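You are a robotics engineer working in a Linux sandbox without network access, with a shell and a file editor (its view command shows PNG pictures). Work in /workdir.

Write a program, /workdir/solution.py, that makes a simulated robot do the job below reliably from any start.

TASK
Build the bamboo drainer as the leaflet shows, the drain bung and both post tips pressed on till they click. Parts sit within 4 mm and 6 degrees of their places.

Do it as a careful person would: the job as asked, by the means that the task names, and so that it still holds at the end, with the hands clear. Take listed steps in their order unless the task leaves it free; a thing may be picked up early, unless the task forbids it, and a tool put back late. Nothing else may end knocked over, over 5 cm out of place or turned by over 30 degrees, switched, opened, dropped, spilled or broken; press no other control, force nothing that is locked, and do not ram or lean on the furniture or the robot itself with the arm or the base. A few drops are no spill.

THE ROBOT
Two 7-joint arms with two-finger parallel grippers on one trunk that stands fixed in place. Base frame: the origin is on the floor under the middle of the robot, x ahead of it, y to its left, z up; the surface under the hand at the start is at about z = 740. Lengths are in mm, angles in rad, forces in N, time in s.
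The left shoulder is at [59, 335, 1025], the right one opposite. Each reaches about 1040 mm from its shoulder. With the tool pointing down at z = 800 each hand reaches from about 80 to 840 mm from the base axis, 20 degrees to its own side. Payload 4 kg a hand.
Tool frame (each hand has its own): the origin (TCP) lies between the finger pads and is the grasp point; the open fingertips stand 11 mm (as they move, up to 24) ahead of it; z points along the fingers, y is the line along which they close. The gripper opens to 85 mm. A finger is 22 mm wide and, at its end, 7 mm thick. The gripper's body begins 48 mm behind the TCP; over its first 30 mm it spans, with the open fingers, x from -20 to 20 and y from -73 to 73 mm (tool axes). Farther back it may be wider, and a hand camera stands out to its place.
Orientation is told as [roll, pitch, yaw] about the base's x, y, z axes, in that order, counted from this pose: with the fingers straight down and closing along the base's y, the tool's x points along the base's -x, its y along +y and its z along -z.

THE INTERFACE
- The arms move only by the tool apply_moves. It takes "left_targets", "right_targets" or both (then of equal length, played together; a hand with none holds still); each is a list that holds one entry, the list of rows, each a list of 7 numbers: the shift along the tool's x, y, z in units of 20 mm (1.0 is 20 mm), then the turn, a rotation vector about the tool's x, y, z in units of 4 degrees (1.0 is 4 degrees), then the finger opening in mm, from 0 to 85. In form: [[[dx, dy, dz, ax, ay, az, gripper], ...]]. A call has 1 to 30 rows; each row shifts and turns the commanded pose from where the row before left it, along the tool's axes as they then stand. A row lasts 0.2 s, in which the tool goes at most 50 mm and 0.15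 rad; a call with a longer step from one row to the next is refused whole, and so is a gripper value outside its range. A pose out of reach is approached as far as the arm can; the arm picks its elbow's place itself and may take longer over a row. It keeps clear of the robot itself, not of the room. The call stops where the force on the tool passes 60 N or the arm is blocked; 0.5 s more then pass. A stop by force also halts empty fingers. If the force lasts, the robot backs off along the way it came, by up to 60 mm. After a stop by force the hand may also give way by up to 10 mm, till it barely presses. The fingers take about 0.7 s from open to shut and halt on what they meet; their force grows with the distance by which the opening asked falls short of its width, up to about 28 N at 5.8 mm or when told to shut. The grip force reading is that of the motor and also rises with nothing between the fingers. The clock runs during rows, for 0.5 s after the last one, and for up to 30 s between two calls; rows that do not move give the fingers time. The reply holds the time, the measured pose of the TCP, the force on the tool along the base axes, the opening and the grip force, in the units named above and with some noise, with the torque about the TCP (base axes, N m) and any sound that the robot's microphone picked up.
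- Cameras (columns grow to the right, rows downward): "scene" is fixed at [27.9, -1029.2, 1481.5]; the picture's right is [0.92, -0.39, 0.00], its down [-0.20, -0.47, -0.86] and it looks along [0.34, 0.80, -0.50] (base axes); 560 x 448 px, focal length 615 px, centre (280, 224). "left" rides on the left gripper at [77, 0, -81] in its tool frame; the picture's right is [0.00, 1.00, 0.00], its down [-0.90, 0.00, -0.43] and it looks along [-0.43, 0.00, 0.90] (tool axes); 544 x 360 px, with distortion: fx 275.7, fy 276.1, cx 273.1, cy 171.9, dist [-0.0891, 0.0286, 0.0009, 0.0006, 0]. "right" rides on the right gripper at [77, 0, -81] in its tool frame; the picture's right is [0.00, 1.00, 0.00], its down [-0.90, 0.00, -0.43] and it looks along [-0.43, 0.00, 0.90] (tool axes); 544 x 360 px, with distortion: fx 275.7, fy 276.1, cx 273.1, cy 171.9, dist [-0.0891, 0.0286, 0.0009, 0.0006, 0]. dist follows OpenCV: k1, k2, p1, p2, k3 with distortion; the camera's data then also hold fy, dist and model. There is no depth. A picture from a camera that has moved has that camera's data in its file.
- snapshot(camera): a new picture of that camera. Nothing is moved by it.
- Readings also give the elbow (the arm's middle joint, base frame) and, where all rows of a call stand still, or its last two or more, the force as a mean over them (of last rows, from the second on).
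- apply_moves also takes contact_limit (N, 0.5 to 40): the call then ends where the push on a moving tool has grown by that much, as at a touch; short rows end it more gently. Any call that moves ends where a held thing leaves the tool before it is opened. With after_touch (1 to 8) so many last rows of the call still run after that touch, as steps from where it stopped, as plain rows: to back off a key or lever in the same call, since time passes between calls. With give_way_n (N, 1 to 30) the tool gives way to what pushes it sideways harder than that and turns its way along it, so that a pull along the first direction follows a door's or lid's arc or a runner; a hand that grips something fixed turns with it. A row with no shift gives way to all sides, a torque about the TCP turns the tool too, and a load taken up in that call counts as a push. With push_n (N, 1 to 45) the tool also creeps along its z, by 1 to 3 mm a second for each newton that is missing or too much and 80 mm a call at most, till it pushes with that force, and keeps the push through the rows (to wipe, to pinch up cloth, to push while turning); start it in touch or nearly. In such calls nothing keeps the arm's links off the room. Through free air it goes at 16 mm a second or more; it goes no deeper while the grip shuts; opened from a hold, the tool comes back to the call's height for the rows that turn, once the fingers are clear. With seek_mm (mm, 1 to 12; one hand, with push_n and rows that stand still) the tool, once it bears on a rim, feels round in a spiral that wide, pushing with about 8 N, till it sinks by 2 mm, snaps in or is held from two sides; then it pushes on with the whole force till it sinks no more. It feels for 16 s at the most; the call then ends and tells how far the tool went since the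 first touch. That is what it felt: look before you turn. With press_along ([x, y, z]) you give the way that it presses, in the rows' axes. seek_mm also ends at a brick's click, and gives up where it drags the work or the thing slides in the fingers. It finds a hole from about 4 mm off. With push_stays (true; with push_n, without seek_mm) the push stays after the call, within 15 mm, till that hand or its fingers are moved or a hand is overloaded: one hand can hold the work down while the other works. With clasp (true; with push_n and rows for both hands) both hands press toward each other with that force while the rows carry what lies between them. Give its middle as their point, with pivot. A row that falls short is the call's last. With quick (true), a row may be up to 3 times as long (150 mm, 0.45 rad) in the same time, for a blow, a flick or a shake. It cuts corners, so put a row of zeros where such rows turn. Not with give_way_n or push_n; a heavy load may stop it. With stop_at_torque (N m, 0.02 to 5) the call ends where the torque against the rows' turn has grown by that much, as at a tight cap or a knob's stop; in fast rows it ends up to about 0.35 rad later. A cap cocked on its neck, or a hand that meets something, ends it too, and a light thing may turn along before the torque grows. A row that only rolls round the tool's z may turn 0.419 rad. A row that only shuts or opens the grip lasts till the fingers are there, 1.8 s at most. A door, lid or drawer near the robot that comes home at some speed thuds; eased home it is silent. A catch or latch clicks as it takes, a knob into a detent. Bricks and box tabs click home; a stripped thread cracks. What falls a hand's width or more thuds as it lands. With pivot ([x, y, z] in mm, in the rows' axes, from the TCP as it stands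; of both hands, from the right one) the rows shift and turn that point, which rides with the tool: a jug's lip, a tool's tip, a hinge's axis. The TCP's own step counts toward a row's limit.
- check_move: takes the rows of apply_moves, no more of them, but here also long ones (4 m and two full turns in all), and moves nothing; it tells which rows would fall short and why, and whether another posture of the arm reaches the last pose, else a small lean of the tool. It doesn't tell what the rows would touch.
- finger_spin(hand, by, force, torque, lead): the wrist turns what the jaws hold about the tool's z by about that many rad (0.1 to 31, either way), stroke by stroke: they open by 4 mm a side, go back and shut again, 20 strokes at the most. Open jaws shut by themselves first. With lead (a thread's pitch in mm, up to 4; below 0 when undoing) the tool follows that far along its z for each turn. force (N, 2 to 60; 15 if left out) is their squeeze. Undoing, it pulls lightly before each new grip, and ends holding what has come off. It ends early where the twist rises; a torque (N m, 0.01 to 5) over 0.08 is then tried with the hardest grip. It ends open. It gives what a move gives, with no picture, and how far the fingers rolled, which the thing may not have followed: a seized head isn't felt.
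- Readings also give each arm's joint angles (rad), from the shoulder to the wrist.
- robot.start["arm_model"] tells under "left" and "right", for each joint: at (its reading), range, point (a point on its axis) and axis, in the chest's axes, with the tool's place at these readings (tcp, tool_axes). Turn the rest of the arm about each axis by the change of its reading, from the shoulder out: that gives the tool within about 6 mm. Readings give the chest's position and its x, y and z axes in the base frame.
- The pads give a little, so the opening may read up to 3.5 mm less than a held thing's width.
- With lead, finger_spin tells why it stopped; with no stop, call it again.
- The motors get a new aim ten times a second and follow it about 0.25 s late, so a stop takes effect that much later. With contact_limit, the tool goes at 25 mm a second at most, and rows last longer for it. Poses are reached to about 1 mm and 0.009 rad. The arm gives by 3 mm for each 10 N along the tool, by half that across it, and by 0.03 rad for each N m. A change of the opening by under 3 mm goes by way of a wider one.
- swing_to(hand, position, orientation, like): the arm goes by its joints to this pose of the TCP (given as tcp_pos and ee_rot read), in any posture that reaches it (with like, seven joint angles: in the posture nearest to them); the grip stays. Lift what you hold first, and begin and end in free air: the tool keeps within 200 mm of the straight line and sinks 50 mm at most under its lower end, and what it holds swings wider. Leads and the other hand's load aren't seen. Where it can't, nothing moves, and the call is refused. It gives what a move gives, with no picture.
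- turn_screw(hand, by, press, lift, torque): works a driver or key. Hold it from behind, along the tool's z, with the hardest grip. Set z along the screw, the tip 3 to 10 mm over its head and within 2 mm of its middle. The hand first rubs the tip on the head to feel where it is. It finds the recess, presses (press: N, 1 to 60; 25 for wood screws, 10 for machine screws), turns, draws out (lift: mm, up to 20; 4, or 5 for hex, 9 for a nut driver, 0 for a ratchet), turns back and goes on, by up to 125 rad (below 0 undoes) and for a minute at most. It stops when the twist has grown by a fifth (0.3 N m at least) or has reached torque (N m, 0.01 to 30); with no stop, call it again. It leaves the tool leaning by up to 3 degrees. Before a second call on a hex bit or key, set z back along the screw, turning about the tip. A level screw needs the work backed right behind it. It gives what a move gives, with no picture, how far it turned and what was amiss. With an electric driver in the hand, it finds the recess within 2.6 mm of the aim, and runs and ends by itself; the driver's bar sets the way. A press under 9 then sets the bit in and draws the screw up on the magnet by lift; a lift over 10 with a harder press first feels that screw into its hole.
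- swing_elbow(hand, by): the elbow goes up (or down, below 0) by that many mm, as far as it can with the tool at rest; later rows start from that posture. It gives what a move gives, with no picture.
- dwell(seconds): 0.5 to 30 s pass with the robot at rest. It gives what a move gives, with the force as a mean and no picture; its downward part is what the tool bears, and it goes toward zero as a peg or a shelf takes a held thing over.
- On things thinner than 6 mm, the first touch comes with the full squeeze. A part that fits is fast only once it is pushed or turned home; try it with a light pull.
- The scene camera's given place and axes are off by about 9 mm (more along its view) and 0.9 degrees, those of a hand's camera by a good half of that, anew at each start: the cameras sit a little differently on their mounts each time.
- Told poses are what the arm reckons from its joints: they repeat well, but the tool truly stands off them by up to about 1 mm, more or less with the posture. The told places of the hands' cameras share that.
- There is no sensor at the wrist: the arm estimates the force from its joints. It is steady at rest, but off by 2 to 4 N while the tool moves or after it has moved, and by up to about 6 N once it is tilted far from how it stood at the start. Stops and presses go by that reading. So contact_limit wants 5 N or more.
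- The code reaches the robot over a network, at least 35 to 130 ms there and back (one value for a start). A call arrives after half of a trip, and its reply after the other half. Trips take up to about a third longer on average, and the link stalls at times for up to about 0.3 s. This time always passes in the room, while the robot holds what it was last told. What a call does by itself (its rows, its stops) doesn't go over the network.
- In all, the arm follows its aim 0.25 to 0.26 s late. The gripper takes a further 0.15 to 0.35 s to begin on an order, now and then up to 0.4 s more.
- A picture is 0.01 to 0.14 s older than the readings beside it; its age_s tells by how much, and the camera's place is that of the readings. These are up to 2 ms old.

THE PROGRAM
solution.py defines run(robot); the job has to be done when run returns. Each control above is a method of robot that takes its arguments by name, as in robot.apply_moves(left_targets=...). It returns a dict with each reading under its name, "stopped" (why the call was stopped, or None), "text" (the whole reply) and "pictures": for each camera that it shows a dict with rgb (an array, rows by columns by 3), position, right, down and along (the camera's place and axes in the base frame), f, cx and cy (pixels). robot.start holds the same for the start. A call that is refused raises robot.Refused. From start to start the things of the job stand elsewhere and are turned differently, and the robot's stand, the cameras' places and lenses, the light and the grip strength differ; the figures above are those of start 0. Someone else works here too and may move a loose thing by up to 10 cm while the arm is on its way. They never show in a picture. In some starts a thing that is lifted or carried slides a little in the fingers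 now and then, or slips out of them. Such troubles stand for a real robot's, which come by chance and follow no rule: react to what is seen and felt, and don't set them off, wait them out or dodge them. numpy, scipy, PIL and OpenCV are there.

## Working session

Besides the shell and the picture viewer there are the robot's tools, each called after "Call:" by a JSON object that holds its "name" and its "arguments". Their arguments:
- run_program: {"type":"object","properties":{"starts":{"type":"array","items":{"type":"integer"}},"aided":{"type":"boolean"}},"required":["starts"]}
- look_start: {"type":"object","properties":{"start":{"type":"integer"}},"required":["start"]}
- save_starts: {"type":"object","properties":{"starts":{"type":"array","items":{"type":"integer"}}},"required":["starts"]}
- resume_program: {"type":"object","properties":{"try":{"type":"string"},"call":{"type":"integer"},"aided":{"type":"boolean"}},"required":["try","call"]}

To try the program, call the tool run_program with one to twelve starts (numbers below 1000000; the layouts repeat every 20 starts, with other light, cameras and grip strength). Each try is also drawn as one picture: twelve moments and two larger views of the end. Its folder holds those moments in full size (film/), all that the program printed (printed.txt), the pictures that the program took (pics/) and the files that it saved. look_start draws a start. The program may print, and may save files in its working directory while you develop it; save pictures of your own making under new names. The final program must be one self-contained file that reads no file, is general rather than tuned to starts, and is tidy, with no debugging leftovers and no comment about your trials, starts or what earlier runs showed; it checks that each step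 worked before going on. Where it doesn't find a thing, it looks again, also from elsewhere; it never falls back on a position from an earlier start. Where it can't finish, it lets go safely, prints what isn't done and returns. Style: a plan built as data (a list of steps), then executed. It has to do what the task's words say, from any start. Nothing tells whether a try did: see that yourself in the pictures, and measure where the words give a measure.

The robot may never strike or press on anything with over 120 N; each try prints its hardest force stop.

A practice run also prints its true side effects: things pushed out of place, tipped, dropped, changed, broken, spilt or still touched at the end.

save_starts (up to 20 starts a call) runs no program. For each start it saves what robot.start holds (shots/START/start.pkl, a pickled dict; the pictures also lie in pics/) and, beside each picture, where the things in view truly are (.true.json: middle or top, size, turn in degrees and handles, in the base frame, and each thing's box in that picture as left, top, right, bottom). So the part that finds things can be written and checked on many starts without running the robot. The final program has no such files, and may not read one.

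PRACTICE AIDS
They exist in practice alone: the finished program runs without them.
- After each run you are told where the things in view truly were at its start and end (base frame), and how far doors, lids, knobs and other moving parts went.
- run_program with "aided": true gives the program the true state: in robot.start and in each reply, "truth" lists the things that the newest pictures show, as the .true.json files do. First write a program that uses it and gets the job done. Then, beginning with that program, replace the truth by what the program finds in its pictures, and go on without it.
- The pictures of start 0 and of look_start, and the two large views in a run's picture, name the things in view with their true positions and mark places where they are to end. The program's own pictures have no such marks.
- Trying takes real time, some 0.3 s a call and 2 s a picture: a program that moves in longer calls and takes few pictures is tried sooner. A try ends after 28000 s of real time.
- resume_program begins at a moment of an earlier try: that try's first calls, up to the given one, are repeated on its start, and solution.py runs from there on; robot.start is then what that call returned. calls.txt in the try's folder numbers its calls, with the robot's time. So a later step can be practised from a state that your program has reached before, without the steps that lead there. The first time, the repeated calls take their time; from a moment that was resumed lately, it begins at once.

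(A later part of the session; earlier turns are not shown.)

```bash
cd /workdir && cat src/a_geom.py src/b_kit.py src/c_view.py
```

```text
"""Builds the bamboo drainer as its leaflet shows.

The hand cameras find the parts by fitting their shapes to the edges in the pictures. Each part is
then picked, measured in the fingers, set into its place by touch, and checked.
Lengths are in mm, angles in rad, forces in N.
"""
import re
from contextlib import suppress
from copy import copy
from dataclasses import dataclass
from functools import lru_cache
from itertools import product

import cv2
import numpy as np
from scipy.optimize import least_squares
from scipy.spatial import ConvexHull, cKDTree
from scipy.spatial.transform import Rotation

DEG = np.pi / 180
X, Y, Z = np.eye(3)
TABLE = 740.0


# ---------------------------------------------------------------- geometry

def turn(vector):
    return Rotation.from_rotvec(vector).as_matrix()


def unit(v):
    return v / np.maximum(np.linalg.norm(v, axis=-1, keepdims=True), 1e-9)


def wrap(angle, period=2 * np.pi):
    return (angle + period / 2) % period - period / 2


def flat(v):
    """The length of a vector as seen from above."""
    return float(np.hypot(v[0], v[1]))


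class Pose:
    def __init__(self, p=(0, 0, 0), R=np.eye(3)):
        self.p, self.R = np.array(p, float), R

    def __matmul__(self, other):
        return Pose(self(other.p), self.R @ other.R)

    def __call__(self, points):
        return np.asarray(points, float) @ self.R.T + self.p

    def inverse(self):
        return Pose(-self.R.T @ self.p, self.R.T)

    def shifted(self, by):
        return Pose(self.p + by, self.R)

    def raised(self, z):
        """This pose at that height, unless it is higher."""
        return self.shifted(max(z - self.p[2], 0) * Z)

    @property
    def yaw(self):
        return np.arctan2(self.R[1, 0], self.R[0, 0])

    @property
    def tilt(self):
        return np.arccos(np.clip(self.R[2, 2], -1, 1))


def level(x, y, z, yaw=0.0):
    return Pose((x, y, z), turn(yaw * Z))


def circle(r, z, x=0.0, y=0.0, n=40):
    a = np.linspace(0, 2 * np.pi, n, endpoint=False)
    return np.stack([x + r * np.cos(a), y + r * np.sin(a), np.full(n, float(z))], 1)


def lathe(*profile, x=0.0, y=0.0):
    return np.concatenate([circle(r, z, x, y) for r, z in profile])


def box(xs, ys, zs):
    return np.array(list(product(xs, ys, zs)), float)


def filled(pieces, spacing):
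    """Points that fill these convex pieces."""
    clouds = []
    for piece in pieces:
        lines = [np.linspace(a, b, int(np.ceil((b - a) / spacing)) + 1) for a, b in zip(piece.min(0), piece.max(0))]
        grid = np.stack(np.meshgrid(*lines), -1).reshape(-1, 3)
        faces = np.unique(ConvexHull(piece).equations.round(5), axis=0)
        heights = grid @ faces[:, :3].T + faces[:, 3]
        outside = np.maximum(heights.max(1), 0)
        clouds.append((grid - outside[:, None] * faces[heights.argmax(1), :3])[outside < spacing / 2])
    return np.concatenate(clouds)


class Clutter:
    """Things that may be in the way of the hand or of a sight line."""

    def __init__(self, clouds):
        self.tree = cKDTree(np.concatenate([np.zeros((1, 3))] + clouds), balanced_tree=False)

    def gaps(self, points, limit):
        return np.minimum(self.tree.query(points, distance_upper_bound=limit)[0], limit)

    def leaves_room(self, points):
        """Whether a thing that fills these points can be there, and is not one of these things."""
        return (self.gaps(points, 3.0) < 3.0).mean() < 0.35

    def hides(self, eye, points):
        trail = points[:, None] + unit(eye - points)[:, None] * np.arange(6, 170, 4.0)[:, None]
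        return (self.gaps(trail, 3.2) < 3.2).any(1)


# ---------------------------------------------------------------- the kit

FLOOR = 5.0
DRAIN = (-35.0, 0.0)
RING = (108.0, 56.0)
SOCKETS = [(108.0, -12.0), (108.0, -68.0)]
RAIL_SEATS = [(-35.0, 55.0), (-35.0, -55.0)]
STUD_HOLES = [-60.0, 60.0]
PEG_HOLES = [80.0, 40.0, 0.0, -40.0, -80.0]
RACK_SLOTS = ([("peg", (x, y, 5)) for x in (63, 21, -21, -63, -105) for y in (-22, 22)]
              + [("post", (105, y, 5)) for y in (-22, 22)])


@dataclass(frozen=True)
class Part:
    """How a kind of part is held and fitted. Heights count from its foot."""
    width: float            # between the pads
    low: float              # the height of the fingertips
    top: float
    depth: float            # how far it goes into, or over, what takes it
    sure: float             # the share of its outline that has to lie on edges
    clicks: bool = False
    period: float = 0.0     # the turn after which it looks the same; 0 if it is round


PARTS = {
    "bung": Part(14, 13, 26, depth=7, sure=0.68, clicks=True),
    "rail": Part(24, 5, 22, depth=16, sure=0.55, period=np.pi),
    "peg": Part(12, 60, 90, depth=22, sure=0.42),
    "cup": Part(58.6, 59, 88, depth=12, sure=0.55),
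    "divider": Part(15, 90, 108, depth=84, sure=0.55, period=np.pi / 2),
    "post": Part(12, 95, 125, depth=22, sure=0.55),
    "tip": Part(22, 4, 20, depth=12, sure=0.65, clicks=True),
}


@dataclass(frozen=True)
class Fallen:
    """How a kind of part lies after a fall, and how it is then held. Angles are in degrees."""
    width: float
    holds: tuple            # the places along it for the pads
    bite: float             # how far the fingertips go past its axis
    tilts: tuple            # in which it rests on a level surface
    slopes: tuple = (0,)    # with one end on something else
    settles: float = 0.0    # the tilt from which it falls onto its foot
    reversible: bool = False


FALLEN = {
    "bung": Fallen(26, (8.5,), 5, (0, 55, 110, 180), settles=20),
    "rail": Fallen(23, (0, 30, -30, 60, -60), -2.5, (0, 90), (0, 6, 12), settles=34, reversible=True),
    "peg": Fallen(12, (76, 60, 45), 5, (0, 90), (0, 14, 28, 45), reversible=True),
    "cup": Fallen(58.6, (70, 44), 12, (0, 90, 180), (0, -10, 10)),
    "divider": Fallen(15, (100,), 5, (0, 90), (0, -12, 12)),
    "post": Fallen(12, (110, 86, 62), 5, (0, 90), (0, 11, 23, 38), reversible=True),
    "tip": Fallen(22, (10,), 5, (0, 90, 180), settles=15),
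}


def vane(axis):
    across = np.cross(Z, axis)
    return np.array([s * r * axis + t * across + z * Z
                     for r, z in ((24.5, 0), (24.5, 80), (7, 88)) for s in (-1, 1) for t in (-1.4, 1.4)])


def on_leaflet(ys, heights, depths=(0,)):
    """A patch of the leaning leaflet, whose origin lies under its picture of the drainer from above."""
    return Pose((-23, 129, 0), turn(30 * DEG * Y))(box(depths, ys, heights))


# A shape is a list of (tone, convex pieces), with its foot at z = 0. The first entry is the thing's
# body; the others are marks on it. The tone tells the inside of the outline from the outside.
# A level mark faces up, unless it lies at the foot.
SHAPES = {
    "base": [
        ("teal", [np.concatenate([lathe((12, 6), (12, 12), x=x, y=y) for x in (-138, 138) for y in (-88, 88)])]),
        ("dark", [circle(6.25, 26.7, *at) for at in SOCKETS] + [circle(8.4, 11.4, *DRAIN), circle(29.7, 16.6, *RING)]),
        ("light", [circle(10.9, 27, *at) for at in SOCKETS] + [circle(12.8, 11.8, *DRAIN), circle(33, 17, *RING)]),
        ("any", [lathe((3.6, FLOOR), (3.6, 20.5), x=x + along, y=y) for x, y in RAIL_SEATS for along in STUD_HOLES])],
    "rail": [
        ("wood", [box((-97, 97), (-12, 12), (0, 22))]),
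        ("dark", [circle(r, z, x) for r, xs in ((5.95, PEG_HOLES), (4.15, STUD_HOLES)) for x in xs for z in (0, 22)])],
    "peg": [("wood", [lathe((4.8, 0), (6, 1.3), (6, 88.7), (4.8, 90))])],
    "post": [("any", [lathe((4.8, 0), (6, 1.3), (6, 123.7), (4.8, 125))])],
    "tip": [("orange", [lathe((10.2, 0), (10.9, 0.9), (10.9, 18), (8.8, 20))]), ("dark", [circle(6.3, 0)])],
    "bung": [("dark", [lathe((8, 0), (8, 7)), lathe((13, 7.2), (13, 8.8), (11.5, 10)),
                       lathe((6.9, 10), (6.9, 24.2), (5.1, 26))])],
    "cup": [("any", [lathe((28.8, 0), (29, 88))]), ("dark", [circle(25.7, 88)]), ("any", [circle(29, 88)])],
    "divider": [("teal", [vane(X), vane(Y), lathe((7.6, 84), (7.6, 106.3), (6, 108))])],
    "rack": [("dark", [box((-127, 127), (-42, 42), (0, 24.5))])],
    "leaflet": [("any", [on_leaflet((-210, 210), (0, 297), (0, 2))]), ("dark", [on_leaflet((-180, -78), (12, 81))])],
}

# In the shade between the fingers, colours hardly show.
HELD = {kind: [("any", shape[0][1])] + shape[1:] for kind, shape in SHAPES.items()}

# A fallen divider may lie on the base, which has its colour.
ANYWHERE = {**SHAPES, "divider": HELD["divider"]}

# A peg in a rail has wood around it. Of a divider in its cup, only the top shows.
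SEATED = {**SHAPES, "peg": HELD["peg"], "divider": [("any", SHAPES["divider"][0][1][2:] + [
    level(0, 0, 0, yaw)([(r, t, z) for r, z in ((24.5, 80), (7, 88)) for t in (-1.4, 1.4)])
    for yaw in np.r_[0:360:90] * DEG])]}


@lru_cache(None)
def bulk(kind):
    """Points that fill a thing of this kind."""
    pieces = SHAPES[kind][0][1]
    if kind == "base":
        pieces = ([box((-150, 150), (s * 96, s * 100), (FLOOR, 12)) for s in (-1, 1)]
                  + [box((s * 146, s * 150), (-100, 100), (FLOOR, 12)) for s in (-1, 1)]
                  + [lathe((11, FLOOR), (11, 27), x=x, y=y) for x, y in SOCKETS] + SHAPES[kind][3][1])
        return np.concatenate([filled(pieces, 4.0), circle(31.5, 16, *RING), circle(31.5, 11, *RING)])
    if kind == "leaflet":
        beside = [on_leaflet((210, 600), (0, 297), (0, 2)), on_leaflet((-600, -420), (0, 297), (0, 2))]
        wall = box((152, 156), (-500, 700), (0, 500))
        return np.concatenate([filled(pieces, 4.0), filled(beside + [wall], 10.0)])
    return filled(pieces, 4.0)


# ---------------------------------------------------------------- the gripper's shape

def reach_of_fingers(opening):
    """How far the fingertips stand ahead of the TCP."""
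    return np.sqrt(57.15 ** 2 - (opening / 2 - 5.2) ** 2) - 33.0


def finger_pieces(opening):
    """The two fingers as convex pieces in the tool frame."""
    w, tip = opening / 2, reach_of_fingers(opening)
    pieces = [[(x, y, z) for x, z in ((7.5, tip), (11, tip - 3), (11, tip - 38)) for y in (w, w + 7)],
              [(8, w + 7, tip - 6), (8, w + 13, tip - 10), (8, w + 15, tip - 38), (8, w + 7, tip - 38)],
              [(19.5, w + 2, tip - 40), (19.5, w + 15, tip - 39), (19.5, 19, -78), (19.5, 6, -74)],
              [(14, w + 15, tip - 42), (14, w + 30, tip - 46), (14, 64 + w / 5, -68), (14, w + 15, -75)]]
    return [np.r_[np.multiply(piece, (1, side, 1)), np.multiply(piece, (-1, side, 1))]
            for piece in pieces for side in (-1, 1)]


# ---------------------------------------------------------------- pictures

TONES = ["teal", "wood", "orange", "dark", "light", "any"]


def sample(image, uv):
    """The image's values at these (column, row) places."""
    spots = uv.reshape(-1, uv.shape[-2], 2).astype(np.float32)
    values = cv2.remap(image, spots, None, cv2.INTER_LINEAR, borderMode=cv2.BORDER_REPLICATE)
    return values.reshape(uv.shape[:-1] + image.shape[2:])


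def colour_cast(rgb):
    """The colour that the grey table has in this picture."""
    pixels = rgb[:rgb.shape[0] * 3 // 5].reshape(-1, 3).astype(float)
    top = pixels.max(1)
    grey = pixels[(np.ptp(pixels, axis=1) < 0.25 * top) & (top > 0.55 * np.percentile(top, 90)) & (top < 253)]
    return np.median(grey / grey.mean(1, keepdims=True), axis=0) if len(grey) > 500 else np.ones(3)


class View:
    """A hand camera's picture, with the pose of the tool that took it."""

    def __init__(self, picture, tool, opening, mount, cast):
        self.tool, self.opening = tool, opening
        self.focal = np.array([picture["f"], picture.get("fy", picture["f"])])
        self.centre = np.array([picture["cx"], picture["cy"]])
        self.dist = np.array(picture.get("dist", np.zeros(5)), float)
        self.rgb = cv2.GaussianBlur((picture["rgb"] / cast).astype(np.float32), (0, 0), 0.6)
        self.size = np.array(self.rgb.shape[1::-1])
        r, g, b = np.moveaxis(self.rgb, 2, 0)
        top = self.rgb.max(2) + 8
        light = np.log((self.rgb.mean(2) + 8) / np.percentile(top, 90)) / 0.2
        tones = [np.clip((np.minimum(g, b) - r - np.maximum(b - 1.3 * g, 0)) / top / 0.22 - 0.2, 0, 1),
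                 np.clip((np.minimum(r, g) - b) / top / 0.16 - 0.5, 0, 1),
                 np.clip((r - g) / top / 0.15 - 1.9, 0, 1) * np.clip((g - b) / top / 0.1 - 0.3, 0, 1),
                 -light]
        self.tones = np.stack(tones, 2).astype(np.float32)
        self.remount(mount)

    def remount(self, mount):
        self.camera = self.tool @ mount
        self.fingers = self.cover([self.tool(piece) for piece in finger_pieces(self.opening)], 2)

    def in_tool_frame(self):
        view = copy(self)
        view.tool, view.camera = Pose(), self.tool.inverse() @ self.camera
        return view

    def tone(self, name):
        return self.tones[..., TONES.index(name)]

    def slopes(self, points, camera=None):
        local = (camera or self.camera).inverse()(points)
        return local[..., :2] / np.maximum(local[..., 2:], 10)

    def project(self, points, camera=None):
        x, y = np.moveaxis(np.clip(self.slopes(points, camera), -3, 3), -1, 0)
        k1, k2, p1, p2, k3 = self.dist
        r2 = np.minimum(x * x + y * y, 2.2)
        radial = 1 + r2 * (k1 + r2 * (k2 + r2 * k3))
        bent = [x * radial + 2 * p1 * x * y + p2 * (r2 + 2 * x * x),
                y * radial + p1 * (r2 + 2 * y * y) + 2 * p2 * x * y]
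        return np.stack(bent, -1) * self.focal + self.centre

    def on_plane(self, uv, z):
        """Where the sight lines of these pixels meet the level plane at this height."""
        slopes = ((np.asarray(uv, float) - self.centre) / self.focal).reshape(-1, 1, 2)
        slopes = cv2.undistortPoints(slopes, np.eye(3), self.dist)[:, 0]
        rays = np.c_[slopes, np.ones(len(slopes))] @ self.camera.R.T
        return self.camera.p + rays * (z - self.camera.p[2]) / np.minimum(rays[:, 2:], -0.05)

    def cover(self, pieces, margin=0):
        """The mask of the pixels that these convex pieces cover."""
        mask = np.zeros(self.rgb.shape[:2], np.uint8)
        for piece in pieces:
            cv2.fillConvexPoly(mask, cv2.convexHull(np.round(self.project(piece)).astype(np.int32)), 1)
        return cv2.dilate(mask, np.ones((2 * margin + 1, 2 * margin + 1), np.uint8))

    def speckle(self, points):
        """The mask of the pixels near those of these points."""
        uv = np.round(self.project(points)).astype(int)
        mask = np.zeros(self.rgb.shape[:2], np.uint8)
        mask[tuple(uv[((uv >= 0) & (uv < self.size)).all(1)].T[::-1])] = 1
        return cv2.dilate(mask, np.ones((5, 5), np.uint8)).astype(np.float32)

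    def shows(self, uv):
        """Which of these pixels lie in the picture and beside the fingers."""
        return ((uv > 3) & (uv < self.size - 4)).all(-1) & (sample(self.fingers, uv) == 0)

    def evidence(self, uv, normals, tones):
        """How much it looks, from 0 to 1, as if outlines of these tones ran through these pixels."""
        inner, outer = uv - 1.5 * normals, uv + 1.5 * normals
        step = sample(self.tones, inner) - sample(self.tones, outer)
        a, b = sample(self.rgb, inner), sample(self.rgb, outer)
        change = np.linalg.norm((a - b) / (a + b + 30), axis=-1, keepdims=True) / 0.12
        steps = np.concatenate([step[..., :3] * 2, step[..., 3:], -step[..., 3:], change], -1)
        chosen = np.broadcast_to(tones, uv.shape[:-1])[..., None]
        return np.clip(np.take_along_axis(steps, chosen, -1)[..., 0], 0, 1)

    def edges(self, tone, heading):
        """An image of the evidence for outlines of a tone that face this way, spread by a pixel or two."""
        pixels = np.stack(np.meshgrid(*map(np.arange, self.size)), -1)
        normal = np.array([np.cos(heading), np.sin(heading)], np.float32)
        du, dv = (cv2.Sobel(self.rgb, -1, *order) for order in ((1, 0), (0, 1)))
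        square = ((du * normal[0] + dv * normal[1]) ** 2).sum(2) / ((du ** 2 + dv ** 2).sum(2) + 1)
        image = self.evidence(pixels, normal, tone) * np.clip(3 * square - 1.7, 0, 1)
        return cv2.GaussianBlur(cv2.dilate(cv2.blur(image, (3, 3)), None), (0, 0), 1.0)


def remounted(views, mount):
    for view in views:
        view.remount(mount)
    return views


# ---------------------------------------------------------------- fitting shapes to pictures

def outline(view, shape, pose, clutter=None, spacing=2.5):
    """The visible outline of a shape: its points (own frame), their outward normals (picture) and tones."""
    found, eye = [(np.zeros((0, 3)), np.zeros((0, 2)), np.zeros(0, int))], pose.inverse()(view.camera.p)
    for tone, pieces in shape:
        pieces = [p for p in pieces if np.ptp(p[:, 2]) or unit(eye - p[0])[2] * (1 if p[0, 2] else -1) > 0.2]
        flats = [(view.slopes(pose(piece)) * view.focal).astype(np.float32) for piece in pieces]
        hulls = [cv2.convexHull(f, returnPoints=False)[:, 0] for f in flats]
        hulls = [np.append(hull, hull[0]) for hull in hulls]
        for i, piece in enumerate(pieces):
            corners, rim = piece[hulls[i]], flats[i][hulls[i]]
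            run = np.r_[0, np.cumsum(np.linalg.norm(np.diff(rim, axis=0), axis=1))]
            at = np.linspace(0, run[-1], int(np.clip(run[-1] / spacing, 12, 240)), endpoint=False)
            behind, points, ahead = (np.stack([np.interp((at + d) % run[-1], run, c) for c in corners.T], 1)
                                     for d in (-0.5, 0, 0.5))
            along = unit(view.project(pose(ahead)) - view.project(pose(behind)))
            keep = view.shows(view.project(pose(points)))
            spots = view.slopes(pose(points)) * view.focal
            for j in set(range(len(pieces))) - {i}:
                other = flats[j][hulls[j]]
                if (other.min(0) < rim.max(0)).all() and (other.max(0) > rim.min(0)).all():
                    outward = unit(np.diff(other, axis=0))[:, ::-1] * (1, -1)
                    keep &= ((spots[:, None] - other[:-1]) * outward).sum(2).max(1) > 0.7
            found.append((points[keep], along[keep, ::-1] * (1, -1), np.full(keep.sum(), TONES.index(tone))))
    points, normals, tones = (np.concatenate(column) for column in zip(*found))
    keep = ~clutter.hides(view.camera.p, pose(points)) if clutter else slice(None)
    return points[keep], normals[keep], tones[keep]


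def nearest_edges(view, uv, normals, tones, width):
    """For each outline pixel: how far along its normal the fitting edge lies, and how clear that is."""
    steps = np.arange(-width - 0.25, width + 0.3, 0.25)
    spots = uv + steps[:, None, None] * normals
    slope = np.linalg.norm(sample(view.rgb, spots + 0.7 * normals) - sample(view.rgb, spots - 0.7 * normals), axis=2)
    slope = cv2.GaussianBlur(slope, (1, 7), 1.5, borderType=cv2.BORDER_REPLICATE)
    before, here, after = slope[:-2], slope[1:-1], slope[2:]
    clear = view.evidence(spots[1:-1], normals, tones) * ((here >= before) & (here > after))
    best = (clear * np.sqrt(here) / (1 + (steps[1:-1, None] / width) ** 2)).argmax(0), np.arange(len(uv))
    peak = 0.125 * (after[best] - before[best]) / np.maximum(2 * here[best] - before[best] - after[best], 1e-3)
    return steps[1:-1][best[0]] + np.clip(peak, -0.125, 0.125), clear[best]


class Match:
    """A shape's outline, tied to the edges near it in one picture."""

    def __init__(self, view, shape, pose, width, clutter=None):
        self.view = view
        self.points, self.normals, self.tones = outline(view, shape, pose, clutter)
        self.edges, self.clear = np.zeros((0, 2)), np.zeros(0)
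        if len(self.points):
            uv = view.project(pose(self.points))
            off, self.clear = nearest_edges(view, uv, self.normals, self.tones, width)
            self.edges = uv + off[:, None] * self.normals

    def misses(self, pose, camera=None):
        return ((self.view.project(pose(self.points), camera) - self.edges) * self.normals).sum(1)

    def borrowed(self, clutter):
        """Which of the edges may as well be those of other things."""
        return sample(self.view.speckle(clutter.tree.data), self.edges) * (self.tones == TONES.index("any"))

    def hits(self, pose):
        return (np.abs(self.misses(pose)) < 1.0) * np.minimum(2 * self.clear, 1)


def nudged(pose, change, frame):
    """The pose, shifted along and turned about the axes of a frame."""
    return frame @ Pose(change[:3], turn(change[3:])) @ frame.inverse() @ pose


def refine(views, shape, pose, play, frame=None, clutter=None, widths=(3.0, 2.0, 1.5)):
    """Fits a pose to the nearby edges; gives it with the share of the outline that lies on an edge.

    play tells how far it may well shift along, and turn about, the axes of the frame."""
    frame = frame or Pose(pose.p)
    play = np.array(play, float)
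    spread = np.diag(play)[:, play > 0]
    x, fitted = np.zeros(1 + spread.shape[1]), pose
    for width in widths:
        matches = [Match(view, shape, fitted, width, clutter) for view in views]
        count = sum(len(match.points) for match in matches)
        if count < 8:
            return pose, 0.0

        def residuals(x):
            # Neighbouring pixels err alike, and blur makes a whole outline look wider or narrower.
            moved, swell = nudged(pose, spread @ x[1:], frame), 0.4 * x[0]
            misses = np.concatenate([(match.misses(moved) + swell) * match.clear for match in matches])
            softened = np.sign(misses) * width / 4 * np.sqrt(np.log1p((4 * misses / width) ** 2))
            return np.r_[softened / 0.3 * np.sqrt(min(30 * len(views) / count, 1)), x]

        x = least_squares(residuals, x, max_nfev=15, ftol=1e-4).x
        fitted = nudged(pose, spread @ x[1:], frame)
    return fitted, float(np.concatenate([match.hits(fitted) for match in matches]).mean())


def support(views, shape, pose, candidates, clutter=None, spacing=5.0, ends=0.0):
    """How much evidence the outline has in each of the candidate poses near a pose.

    With ends, only those parts of the outline count that face up or down the picture by that much."""
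    turns, places = np.array([c.R for c in candidates]), np.array([c.p for c in candidates])
    total, count = np.zeros(len(candidates)), 0
    for view in views:
        points, normals, tones = outline(view, shape, pose, clutter, spacing)
        keep = np.abs(normals[:, 1]) >= ends
        if keep.any():
            uv = view.project(np.einsum("cij,pj->cpi", turns, points[keep]) + places[:, None])
            total += (view.evidence(uv, normals[keep], tones[keep]) * view.shows(uv)).sum(1)
            count += keep.sum()
    return total / max(count, 8)


def best_of(views, shape, pose, candidates, clutter=None):
    scores = support(views, shape, pose, candidates, clutter)
    return candidates[scores.argmax()], scores.max()


def around(pose, radius, step, yaws=(0.0,)):
    """A grid of poses, shifted and turned in the level plane."""
    line = np.arange(-radius, radius + step / 2, step)
    return [Pose(pose.p + (x, y, 0), R) for R in [turn(yaw * Z) @ pose.R for yaw in yaws]
            for x, y in product(line, line) if np.hypot(x, y) <= radius + step / 2]
```

```bash
cd /workdir && cat src/d_find.py src/e_arm.py
```

```text
# ---------------------------------------------------------------- finding things on the table

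CELL = 3.0
AREA = np.stack(np.meshgrid(np.arange(150, 880, CELL), np.arange(-620, 620, CELL), [0.0], indexing="ij"), -1)[:, :, 0]
ON_TABLE = (5, 5, 0, 0, 0, 0.2)


def from_above(views, measure, heights):
    """A map of the table: the least that a measure is at these heights over each cell, as a mean of the views."""
    total, count = 0.0, 0.3
    for view in views:
        image = measure(view).astype(np.float32)
        spots = [view.project(AREA + (TABLE + height) * Z) for height in heights]
        seen = np.all([view.shows(uv) for uv in spots], 0)
        total, count = total + seen * np.min([sample(image, uv) for uv in spots], 0), count + seen
    return (total / count).astype(np.float32)


def likely_places(layers, yaws, count, apart=24):
    """The poses at which a pattern fits best. Each of its layers is (map, points, weight)."""
    scores = []
    for yaw in yaws:
        scores.append(0)
        for chart, points, weight in layers:
            cells = np.round(level(0, 0, 0, yaw)(points)[:, :2] / CELL).astype(int)
            half = np.abs(cells).max()
            kernel = np.zeros((2 * half + 1, 2 * half + 1), np.float32)
            np.add.at(kernel, tuple((cells + half).T), weight / len(points))
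            scores[-1] = scores[-1] + cv2.filter2D(chart, -1, kernel, borderType=cv2.BORDER_CONSTANT)
    best, which, found = np.max(scores, 0), np.argmax(scores, 0), []
    while len(found) < count and best.max() > 0.25:
        cell = np.unravel_index(best.argmax(), best.shape)
        found.append(level(*AREA[cell][:2], TABLE, yaws[which[cell]]))
        best[np.linalg.norm(AREA - AREA[cell], axis=2) < apart] = 0
    return found


def rings(*radii):
    return lathe(*[(r, 0) for r in radii])


def frame_of(length, width):
    """Points along the sides of a rectangle."""
    return np.r_[box(np.linspace(-length / 2, length / 2, 15), (-width / 2, width / 2), [0]),
                 box((-length / 2, length / 2), np.linspace(-width / 2, width / 2, 9), [0])]


def guess_base(views):
    teal = from_above(views, lambda v: v.tone("teal"), [8])
    places = likely_places([(teal, frame_of(290, 190), 1), (teal, frame_of(310, 210), -1)], np.r_[0:180:2] * DEG, 1)
    return [[place, place @ level(0, 0, 0, np.pi)] for place in places]


def guess_rail(views):
    wood = from_above(views, lambda v: v.tone("wood") * np.clip(5 - v.tone("dark"), 0, 1), [22])
    holes = box(PEG_HOLES + STUD_HOLES, [0], [0])
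    layers = [(wood, frame_of(186, 18), 1), (wood, frame_of(206, 48), -0.7), (wood, holes, -0.5)]
    return [[place] for place in likely_places(layers, np.r_[0:180:2] * DEG, 8, 22)]


def guess_tip(views):
    orange = from_above(views, lambda v: v.tone("orange"), [3, 18])
    return [[place] for place in likely_places([(orange, rings(3, 8), 1), (orange, rings(18), -1)], [0], 5)]


def guess_bung(views):
    def black_spots(view):
        black = (view.tone("dark") > 4) & (np.ptp(view.rgb, axis=2) < 0.2 * view.rgb.max(2) + 8)
        black = cv2.morphologyEx(black.astype(np.uint8), cv2.MORPH_OPEN, np.ones((5, 5)))
        _, labels, sizes, _ = cv2.connectedComponentsWithStats(black)
        return sizes[labels, cv2.CC_STAT_AREA] < 1200

    black = from_above(views, black_spots, [10, 22])
    return [[place] for place in likely_places([(black, rings(3, 8), 2), (black, rings(22), -1.5)], [0], 14)]


def guess_cup(views):
    def edges(view):
        return np.clip(cv2.morphologyEx(view.tone("dark"), cv2.MORPH_GRADIENT, np.ones((3, 3))) / 2, 0, 1)

    rim = from_above(views, edges, [88])
    return [[place] for place in likely_places([(rim, rings(26.5), 1.5), (rim, rings(12, 18, 38), -1.5)], [0], 6)]


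def guess_divider(views):
    teal = from_above(views, lambda v: v.tone("teal"), [5, 35, 70, 100])
    places = likely_places([(teal, rings(0, 5), 1), (teal, rings(34), -1)], [0], 3)
    return [[place @ level(0, 0, 0, yaw) for yaw in np.r_[0:90:10] * DEG] for place in places]


def guess_leaflet(views):
    green = from_above(views, lambda v: (v.rgb[..., 1] > v.rgb[..., 0]) & (v.tone("dark") > 2), [40])
    places = likely_places([(green, frame_of(45, 92), 1), (green, frame_of(100, 120), -1)], [0], 5, 40)
    return [[place @ level(x, 0, 0, yaw) for yaw in np.r_[-12:13:3] * DEG for x in (-10, 10)] for place in places]


GUESSES = {"base": guess_base, "rail": guess_rail, "tip": guess_tip, "bung": guess_bung, "cup": guess_cup,
           "divider": guess_divider, "leaflet": guess_leaflet}


def distinct(kind, found):
    """Of finds (pose, quality), those that do not overlap a clearer one, the clearest first."""
    found = sorted(found, key=lambda hit: -hit[1])
    return [(pose, quality) for i, (pose, quality) in enumerate(found)
            if Clutter([other(bulk(kind)) for other, _ in found[:i]]).leaves_room(pose(bulk(kind)))]


def credible(kind, found, clutter, least):
    """The poses of those finds that are clear enough, and where no other thing is known to be."""
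    dbg(" found", kind, *[(pose.p.round(), round(pose.tilt / DEG), round(float(quality), 2)) for pose, quality in found[:3]])  # dbg
    return [pose for pose, quality in found if quality > least and clutter.leaves_room(pose(bulk(kind)))]


def find_standing(kind, views, clutter=None):
    """The things of this kind that stand on the table, as (pose, quality), the clearest first."""
    found = []
    for guesses in GUESSES[kind](views):
        tried = [best_of(views, SHAPES[kind], guess, around(guess, 9, 3), clutter) for guess in guesses]
        found.append(refine(views, SHAPES[kind], max(tried, key=lambda hit: hit[1])[0], ON_TABLE, None, clutter))
    return distinct(kind, found)


def find_rack(views, slots):
    """The poses that the rack may have, given the slots that are filled, as (pose, quality)."""
    def brownness(view):
        return view.rgb[..., 0] > np.maximum(1.15 * view.rgb[..., 1], 1.2 * view.rgb[..., 2])

    brown = from_above(views, brownness, [25])
    wood = cv2.blur(from_above(views, lambda v: v.tone("wood"), [35, 60, 88]), (3, 3))
    layers = [(brown, frame_of(238, 72), 1), (brown, frame_of(272, 104), -1)]
    layers += [(wood, [at], 0.1) for kind, at in slots if kind == "peg"]
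    shape = SHAPES["rack"] + [(SHAPES[kind][0][0], [np.maximum(SHAPES[kind][0][1][0], (-9, -9, 20)) + at])
                              for kind, at in slots]
    found = []
    for place in likely_places(layers, np.r_[0:360:4] * DEG, 1):
        for guess in (place, place @ level(0, 0, 0, np.pi)):
            pose, _ = best_of(views, shape, guess, around(guess, 8, 2, np.r_[-3:4] * DEG))
            found.append(refine(views, shape, pose, ON_TABLE))
    return sorted(found, key=lambda hit: -hit[1])


# ---------------------------------------------------------------- finding a part that fell

def middle(kind):
    return PARTS[kind].top / 2 * Z


def end_for_end(kind, pose):
    return pose @ Pose(2 * middle(kind), turn(np.pi * X))


def resting_poses(kind):
    """The poses that a part may come to rest in, with its middle over the origin."""
    body, fallen = np.concatenate(SHAPES[kind][0][1]) - middle(kind), FALLEN[kind]
    for tilt, slope, roll in product(fallen.tilts, fallen.slopes, (0, -30, 30) if PARTS[kind].period else [0]):
        angles = (0, tilt + roll, slope) if kind == "rail" else (45 + roll, tilt + slope, 0)
        if bool(slope) + bool(roll) <= (kind == "rail" or tilt % 180 > 0):
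            axes = Rotation.from_euler("zxy", angles, degrees=True).as_matrix()
            resting = Pose(-axes @ middle(kind) - (body @ axes[2]).min() * Z, axes)
            turns = int(1.3 * np.abs(body).max()) if tilt % 180 or PARTS[kind].period else 1
            yield from (level(0, 0, 0, yaw) @ resting for yaw in np.linspace(0, 2 * np.pi, turns, endpoint=False))


def alike(kind, a, b):
    """Whether a part points much the same way in two poses."""
    cosines = np.diag(a.R.T @ b.R)[0 if kind == "rail" else 2:]
    return (np.abs(cosines) if FALLEN[kind].reversible else cosines).min() > np.cos(12 / PARTS[kind].top)


def sweep(kind, views, place, reach, clutter):
    """Tries every resting pose in every cell around a place, on the table and on low things.

    Gives the poses and the cells, and for each pair of them the most evidence and the height that has it."""
    cell, margin, layer, lifts = 2.5, 44, 4.0, np.array([0, 1, 3, 5, 7])
    cells = 2 * round(reach / cell)
    line = cell * (np.arange(cells + 2 * margin) - cells / 2 - margin)
    origin, grid = np.r_[place[:2], TABLE], box(line, line, [0]).reshape(len(line), -1, 3)
    unexplained = {view: 1 - 0.45 * view.speckle(clutter.tree.data) for view in views}
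    edges = lru_cache(None)(lambda view, tone, way: view.edges(tone, way * np.pi / 8) * unexplained[view])
    spots = lru_cache(None)(lambda view, height: view.project(origin + grid + height * layer * Z))

    @lru_cache(3000)
    def chart(view, tone, way, height):
        uv = spots(view, height)
        return (100 * sample(edges(view, tone, way), uv) * view.shows(uv)).astype(np.uint8)

    poses, scores, heights = list(resting_poses(kind)), [], []
    for pose in poses:
        marks, totals = [], np.zeros((len(lifts), cells, cells), np.uint32)
        for view in views:
            points, normals, tones = outline(view, ANYWHERE[kind], pose.shifted(origin), spacing=4.0)
            ways = np.round(np.arctan2(normals[:, 1], normals[:, 0]) * 8 / np.pi).astype(int) % 16
            at = np.round(pose(points) / (cell, cell, layer)).astype(int) + (margin, margin, 0)
            marks += [(view, *mark) for mark in np.c_[tones, ways, at].tolist()]
        for total, lift in zip(totals, lifts.tolist()):
            for view, tone, way, i, j, height in marks:
                total += chart(view, tone, way, height + lift)[i:i + cells, j:j + cells]
        scores.append(totals.max(0).ravel().astype(np.float32) / (len(marks) + 5))
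        heights.append((layer * lifts).astype(np.uint8)[totals.argmax(0).ravel()])
    return poses, origin + grid[margin:-margin, margin:-margin].reshape(-1, 3), np.array(scores), np.array(heights)


def guess_fallen(kind, views, place, reach, clutter):
    """The likeliest poses of a part around a place: for each of a few spots, several ways to lie there."""
    poses, cells, scores, heights = sweep(kind, views, place, reach, clutter)
    best = scores.max(0)
    for _ in range(max(reach // 25, 1)):
        near, guesses = np.flatnonzero(np.linalg.norm(cells - cells[best.argmax()], axis=1) < 16), []
        for i in np.argsort(-scores[:, near].max(1))[:40]:
            at = near[scores[i, near].argmax()]
            if len(guesses) < 6 and scores[i, at] > 0.7 * best.max():
                guess = poses[i].shifted(cells[at] + heights[i, at] * Z)
                guesses += [guess] * (not any(alike(kind, guess, other) for other in guesses))
        best[near] = 0
        yield guesses


def rests(kind, pose, clutter):
    """Whether a part in this pose lies on the table, on the base's floor or on a known thing."""
    cloud = pose(bulk(kind))
    bed = cloud[:, 2].min() - TABLE
    return bed > -4 and (bed < FLOOR + 4 or clutter.gaps(cloud, 5).min() < 5)


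def fit_fallen(kind, views, pose, clutter):
    """Fits a part that may lie anyhow; gives its pose and, for each point of its outline, how well it is seen."""
    shape = ANYWHERE[kind]
    for widths in ((5, 4), (3, 2, 1.5)):
        pose, _ = refine(views, shape, pose, (4, 4, 4, 0.2, 0.2, 0.2), Pose(pose(middle(kind))), clutter, widths)
    if FALLEN[kind].reversible and pose.tilt > np.pi / 2:
        pose = end_for_end(kind, pose)
    if pose.tilt < min(10 * DEG, 2.5 / bulk(kind)[:, 0].max()):
        upright = level(*pose(middle(kind)) - middle(kind), pose.yaw)
        pose, _ = refine(views, shape, upright, (3, 3, 3, 0, 0, 0.1), None, clutter)
    matches = [Match(view, shape, pose, 1.5, clutter) for view in views]
    hits = np.concatenate([[0]] + [m.hits(pose) * (1 - m.borrowed(clutter) / 2) for m in matches if len(m.points)])
    return pose, hits * rests(kind, pose, clutter)


def find_fallen(kind, views, place, reach, clutter):
    """The things of this kind that lie or stand around a place, as (pose, quality), the clearest first."""
    fits = [max((fit_fallen(kind, views, guess, clutter) for guess in guesses), key=lambda fit: (fit[1] - 0.6).sum())
            for guesses in guess_fallen(kind, views, place, reach, clutter) if guesses]
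    return distinct(kind, [(pose, hits.mean()) for pose, hits in fits])


# ---------------------------------------------------------------- a part in the fingers

IN_FINGERS = (0.6, 0.5, 0.5, 0.004, 0.015, 0.02)
PADS = Pose(10 * Z)


def fit_held(views, kind, guess):
    """Fits a part in the tool frame. Only its two ends tell of a slide, so the worse of them gives the quality."""
    pose, _ = refine(views, HELD[kind], guess, IN_FINGERS, PADS)
    matches = [Match(view, HELD[kind], pose, 1.5) for view in views]
    hits = np.concatenate([match.hits(pose) for match in matches])
    down = np.concatenate([match.normals[:, 1] for match in matches])
    return pose, min(hits[end].sum() / (end.sum() + 1) for end in (down > 0.5, down < -0.5))


def fit_slid(views, kind, guess, way, pivot):
    """Fits a part that may have slid along a way and tipped about a pivot, in the tool frame."""
    slides = np.array(list(product(np.r_[-14:28:0.4], np.r_[-20:20:0.5])))
    poses = [nudged(guess, np.r_[shift * way, tip * DEG * Y], pivot) for shift, tip in slides]
    scores = np.min([support([view], HELD[kind], guess, poses, spacing=1.5, ends=0.5) for view in views], 0)
    slid = fit_held(views, kind, poses[(scores - 0.008 * np.abs(slides).sum(1)).argmax()])
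    still = fit_held(views, kind, guess)
    return slid if slid[1] > still[1] + 0.2 else still


# ---------------------------------------------------------------- where a camera sits on its hand

def pad_faces(opening):
    tip = reach_of_fingers(opening) + 0.7
    rim = [(11.2, tip - 38.7), (11.2, tip - 4), (10, tip - 1.2), (7.2, tip)]
    return [("dark", [np.array([(s * x, side * (opening / 2 + 0.3), z) for x, z in rim for s in (-1, 1)])])
            for side in (-1, 1)]


def mount_from_pads(views, mount, shifts, play):
    """The camera's mount, shifted so that the finger pads lie where the pictures show them."""
    views = [view.in_tool_frame() for view in views]
    for view in views:
        view.camera, view.fingers = mount, np.zeros_like(view.fingers)
    pads = pad_faces(views[0].opening)
    shift, _ = best_of(views, pads, Pose(), [Pose(mount.R @ shift) for shift in shifts])
    return mount.shifted(-refine(views, pads, shift, play)[0].p)


def rough_mount(views, mount):
    across, along = np.arange(-14.4, 14.5, 1.2), np.arange(-24, 24.1, 2)
    return mount_from_pads(views, mount, product(across, across, along), (3, 3, 3, 0, 0, 0))


def calibrate(views, things, mount):
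    """Fits the camera's mount together with the poses of things on the table, given as (shape, pose)."""
    shapes, poses = zip(*things)
    for search, width in ((20 * (len(things) == 1), 4.0), (0, 3.0), (0, 2.0), (0, 1.5)):
        marks = [(i, Match(view, shapes[i], best_of([view], shapes[i], pose, around(pose, search, 2))[0], width))
                 for view in remounted(views, mount) for i, pose in enumerate(poses)]

        def unpack(x):
            return (Pose(mount.p + (x[0], x[1], 0), mount.R @ turn(x[3:6] / 100)),
                    [level(*(pose.p + (dx, dy, x[2])), pose.yaw + yaw / 100)
                     for pose, (dx, dy, yaw) in zip(poses, x[6:].reshape(-1, 3))])

        def residuals(x):
            seat, moved = unpack(x)
            return np.concatenate([m.misses(moved[i], m.view.tool @ seat) * m.clear for i, m in marks] + [x / 20])

        fit = least_squares(residuals, np.zeros(6 + 3 * len(poses)), loss="soft_l1" if search else "cauchy",
                            f_scale=width / 4, max_nfev=20)
        mount, poses = unpack(fit.x)
    raised = mount_from_pads(views[::2], mount, [(0, 0, 0)], (0, 0, 3, 0, 0, 0))
    return raised, [pose.shifted((mount.p - raised.p) * Z) for pose in poses]


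# ---------------------------------------------------------------- the arms

DOWN = np.diag([-1.0, 1.0, -1.0])
TOUCH = 7.0
UPPER_ARM, FOREARM, HAND = 420.0, 314.0, 310.0
ELBOW_UP = [-0.6, 0.2, 0.0, 1.5, 0.0, 1.4, 2.55]


class Trouble(Exception):
    """Something did not go as it should."""


def facing(yaw, lean=0.0):
    """The axes of a tool that points down, leaning about the line along which it closes."""
    return turn(yaw * Z) @ turn(lean * Y) @ DOWN


class Arm:
    def __init__(self, robot, name):
        self.robot, self.name, self.reply = robot, name, robot.start
        self.side = 1 if name == "left" else -1
        self.shoulder = np.add(robot.start["chest position"], robot.start["arm_model"][name]["point"][1])
        self.offset = np.zeros(3)
        self.asked, self.clicks, self.shunned = 85.0, 0, []
        picture = robot.start["pictures"][name]
        axes = np.array([picture[axis] for axis in ("right", "down", "along")]).T
        self.mount = self.pose.inverse() @ Pose(picture["position"], Rotation.from_matrix(axes).as_matrix())
        self.cast = colour_cast(picture["rgb"])

    def reading(self, name):
        return np.array(self.reply[f"{self.name}_{name}"], float)

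    @property
    def pose(self):
        axes = Rotation.from_euler("xyz", self.reading("ee_rot")).as_matrix() @ DOWN
        return Pose(self.reading("tcp_pos") + self.offset, axes)

    @property
    def opening(self):
        return float(self.reading("opening"))

    @property
    def tangled(self):
        joints = self.reading("joint angles")
        return np.abs(joints[[0, 2, 4]]).max() > 2.0 or joints[1] < -0.5

    def wrist(self, pose):
        return pose(-HAND * Z) - self.shoulder

    def bearing(self, pose):
        return np.arctan2(*self.wrist(pose)[1::-1])

    def middle_yaw(self, pose):
        """The tool's yaw at which the last joint is in the middle of its range."""
        return self.bearing(pose) + self.side * 160 * DEG

    def angles(self, pose, last_joint=0.0):
        """Roll, pitch and yaw, with as many full turns in the yaw as fit the last joint."""
        roll, pitch, yaw = Rotation.from_matrix(pose.R @ DOWN).as_euler("xyz")
        near = self.middle_yaw(pose) - self.side * last_joint
        return np.array([roll, pitch, near + wrap(yaw - near)])

    def strain(self, pose):
        """How awkward a pose is with the elbow up: under 1 is easy, over 10 is at the arm's limits."""
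        wrist, slant = self.wrist(pose), 180 - pose.tilt / DEG
        span = np.linalg.norm(wrist)
        dip = np.arccos(np.clip((span ** 2 + FOREARM ** 2 - UPPER_ARM ** 2) / (2 * span * FOREARM), -1, 1))
        forearm = turn(self.bearing(pose) * Z) @ turn((dip - np.arcsin(wrist[2] / span)) * Y)
        ahead, _, up = forearm.T @ pose.R[:, 2]
        twist = self.side * (self.angles(pose)[2] - self.middle_yaw(pose)) / DEG
        beyond = [max(285 - span, span - 690) / 12,
                  (abs(twist) + 0.8 * max(slant - 21, 0) - 150) / 7,
                  max(np.arccos(ahead) / DEG - 98, 15 - np.arctan2(-up, ahead) / DEG) / 5,
                  (slant - 35) / 14,
                  (max(-self.side * pose.p[1], -self.side * (wrist + self.shoulder)[1]) - 170) / 30,
                  (150 - wrist[0]) / 15]
        failed = any(flat(pose.p - bad.p) < 25 and np.abs(pose.R - bad.R).max() < 0.3 for bad in self.shunned)
        return (np.maximum(beyond, 0) ** 2).sum() + abs(twist + 100) / 150 + 8 * failed

    def nearest(self, pose):
        """A pose, shifted in the level plane by as much as it takes to be within reach."""
        wrist = self.wrist(pose)
        least, most = np.sqrt(np.maximum(np.square([255, 726]) - wrist[2] ** 2, 0))
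        return pose.shifted(unit(wrist * (1, 1, 0)) * (np.clip(flat(wrist), least, most) - flat(wrist)))

    def way(self, goal, pace):
        """The poses from here to a goal, this far apart at most. A leaning tool stands up before it turns."""
        start, last_joint = self.pose, self.reading("joint angles")[6]
        begin, end = np.r_[start.p, self.angles(start, last_joint)], np.r_[goal.p, self.angles(goal)]
        corners, way = [begin, end], []
        if min(start.tilt, goal.tilt) < 155 * DEG and abs(end[5] - begin[5]) > 20 * DEG:
            corners[1:1] = np.multiply(corners, (1, 1, 1, 0, 0, 1))
        for a, b in zip(corners, corners[1:]):
            count = 1 + int(max(np.linalg.norm((b - a)[:3]) / pace, np.abs(b - a)[3:].sum() / 0.14))
            way += [Pose(at[:3], Rotation.from_euler("xyz", at[3:]).as_matrix() @ DOWN)
                    for at in np.linspace(a, b, count, endpoint=False)]
        return [start, *(map(self.nearest, way[1:]) if pace > 10 else way[1:]), goal]

    def play(self, rows, **options):
        """Sends rows of shifts and turns; gives the reason of a stop, if there was one."""
        rows = [[*map(float, row), self.asked] for row in rows]
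        for first in range(0, len(rows), 30):
            try:
                self.reply = self.robot.apply_moves(**{f"{self.name}_targets": [rows[first:first + 30]]}, **options)
            except self.robot.Refused as why:
                raise Trouble(f"a move was refused ({why})") from why
            self.clicks += bool(re.search(r"heard:.*(snap|click)", self.reply["text"]))
            if extra(self.reply): dbg("   reply:", extra(self.reply))  # dbg
            if "left the tool" in (self.reply["stopped"] or ""):
                raise Trouble("the part slipped out of the fingers")
            if self.reply["stopped"]:
                return self.reply["stopped"]
        return None

    def move(self, goal, pace=40.0, **options):
        way = self.way(goal, pace)
        steps = [here.inverse() @ there for here, there in zip(way, way[1:])]
        rows = [np.r_[step.p / 20, Rotation.from_matrix(step.R).as_rotvec() / (4 * DEG)] for step in steps]
        return self.play(rows, **options)

    def go(self, goal, pace=40.0, **options):
        """Moves through what should be free air."""
        stop = self.move(goal, pace, **options)
        if stop or np.linalg.norm(self.pose.p - goal.p) > 15:
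            self.shunned.append(goal)
            raise Trouble(f"the {self.name} hand did not arrive ({(stop or 'out of reach').split(';')[0]})")

    def swing(self, goal):
        """Goes by the joints to a pose at the side, with the elbow up and the joints far from their ends."""
        try:
            self.reply = self.robot.swing_to(hand=self.name, position=(goal.p - self.offset).tolist(),
                                             orientation=wrap(self.angles(goal)).tolist(), like=ELBOW_UP)
        except self.robot.Refused as why:
            raise Trouble(f"a swing was refused ({why})") from why
        dbg("SWING", self.name, self.reading("joint angles"), extra(self.reply))  # dbg

    def grip(self, opening):
        self.asked = float(min(opening, 85))
        self.play([np.zeros(6)] * 2)

    def press(self, force, **options):
        """Pushes down for a moment and eases off again; tells whether the tool was felt to sink in."""
        along = [float(value) for value in self.pose.R.T @ -Z]
        stop = self.play([np.zeros(6)] * 8, push_n=force, press_along=along, **options)
        dbg("   pressed", self.pose.p, self.reading("contact_force"))  # dbg
        self.ease()
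        return "sank" in (stop or "")

    def ease(self):
        """Takes back the arm's spring, till the tool hardly presses down."""
        for _ in range(4):
            push = self.reading("contact_force")[2]
            if push < 5:
                break
            self.move(self.pose.shifted(0.5 * push * Z), 5)

    def rise(self, by, ceiling=np.inf):
        self.go(self.pose.raised(min(self.pose.p[2] + by, ceiling)), 10)

    def look(self):
        picture = self.robot.snapshot(camera=self.name)["pictures"][self.name]
        return View(picture, self.pose, self.opening, self.mount, self.cast)
```

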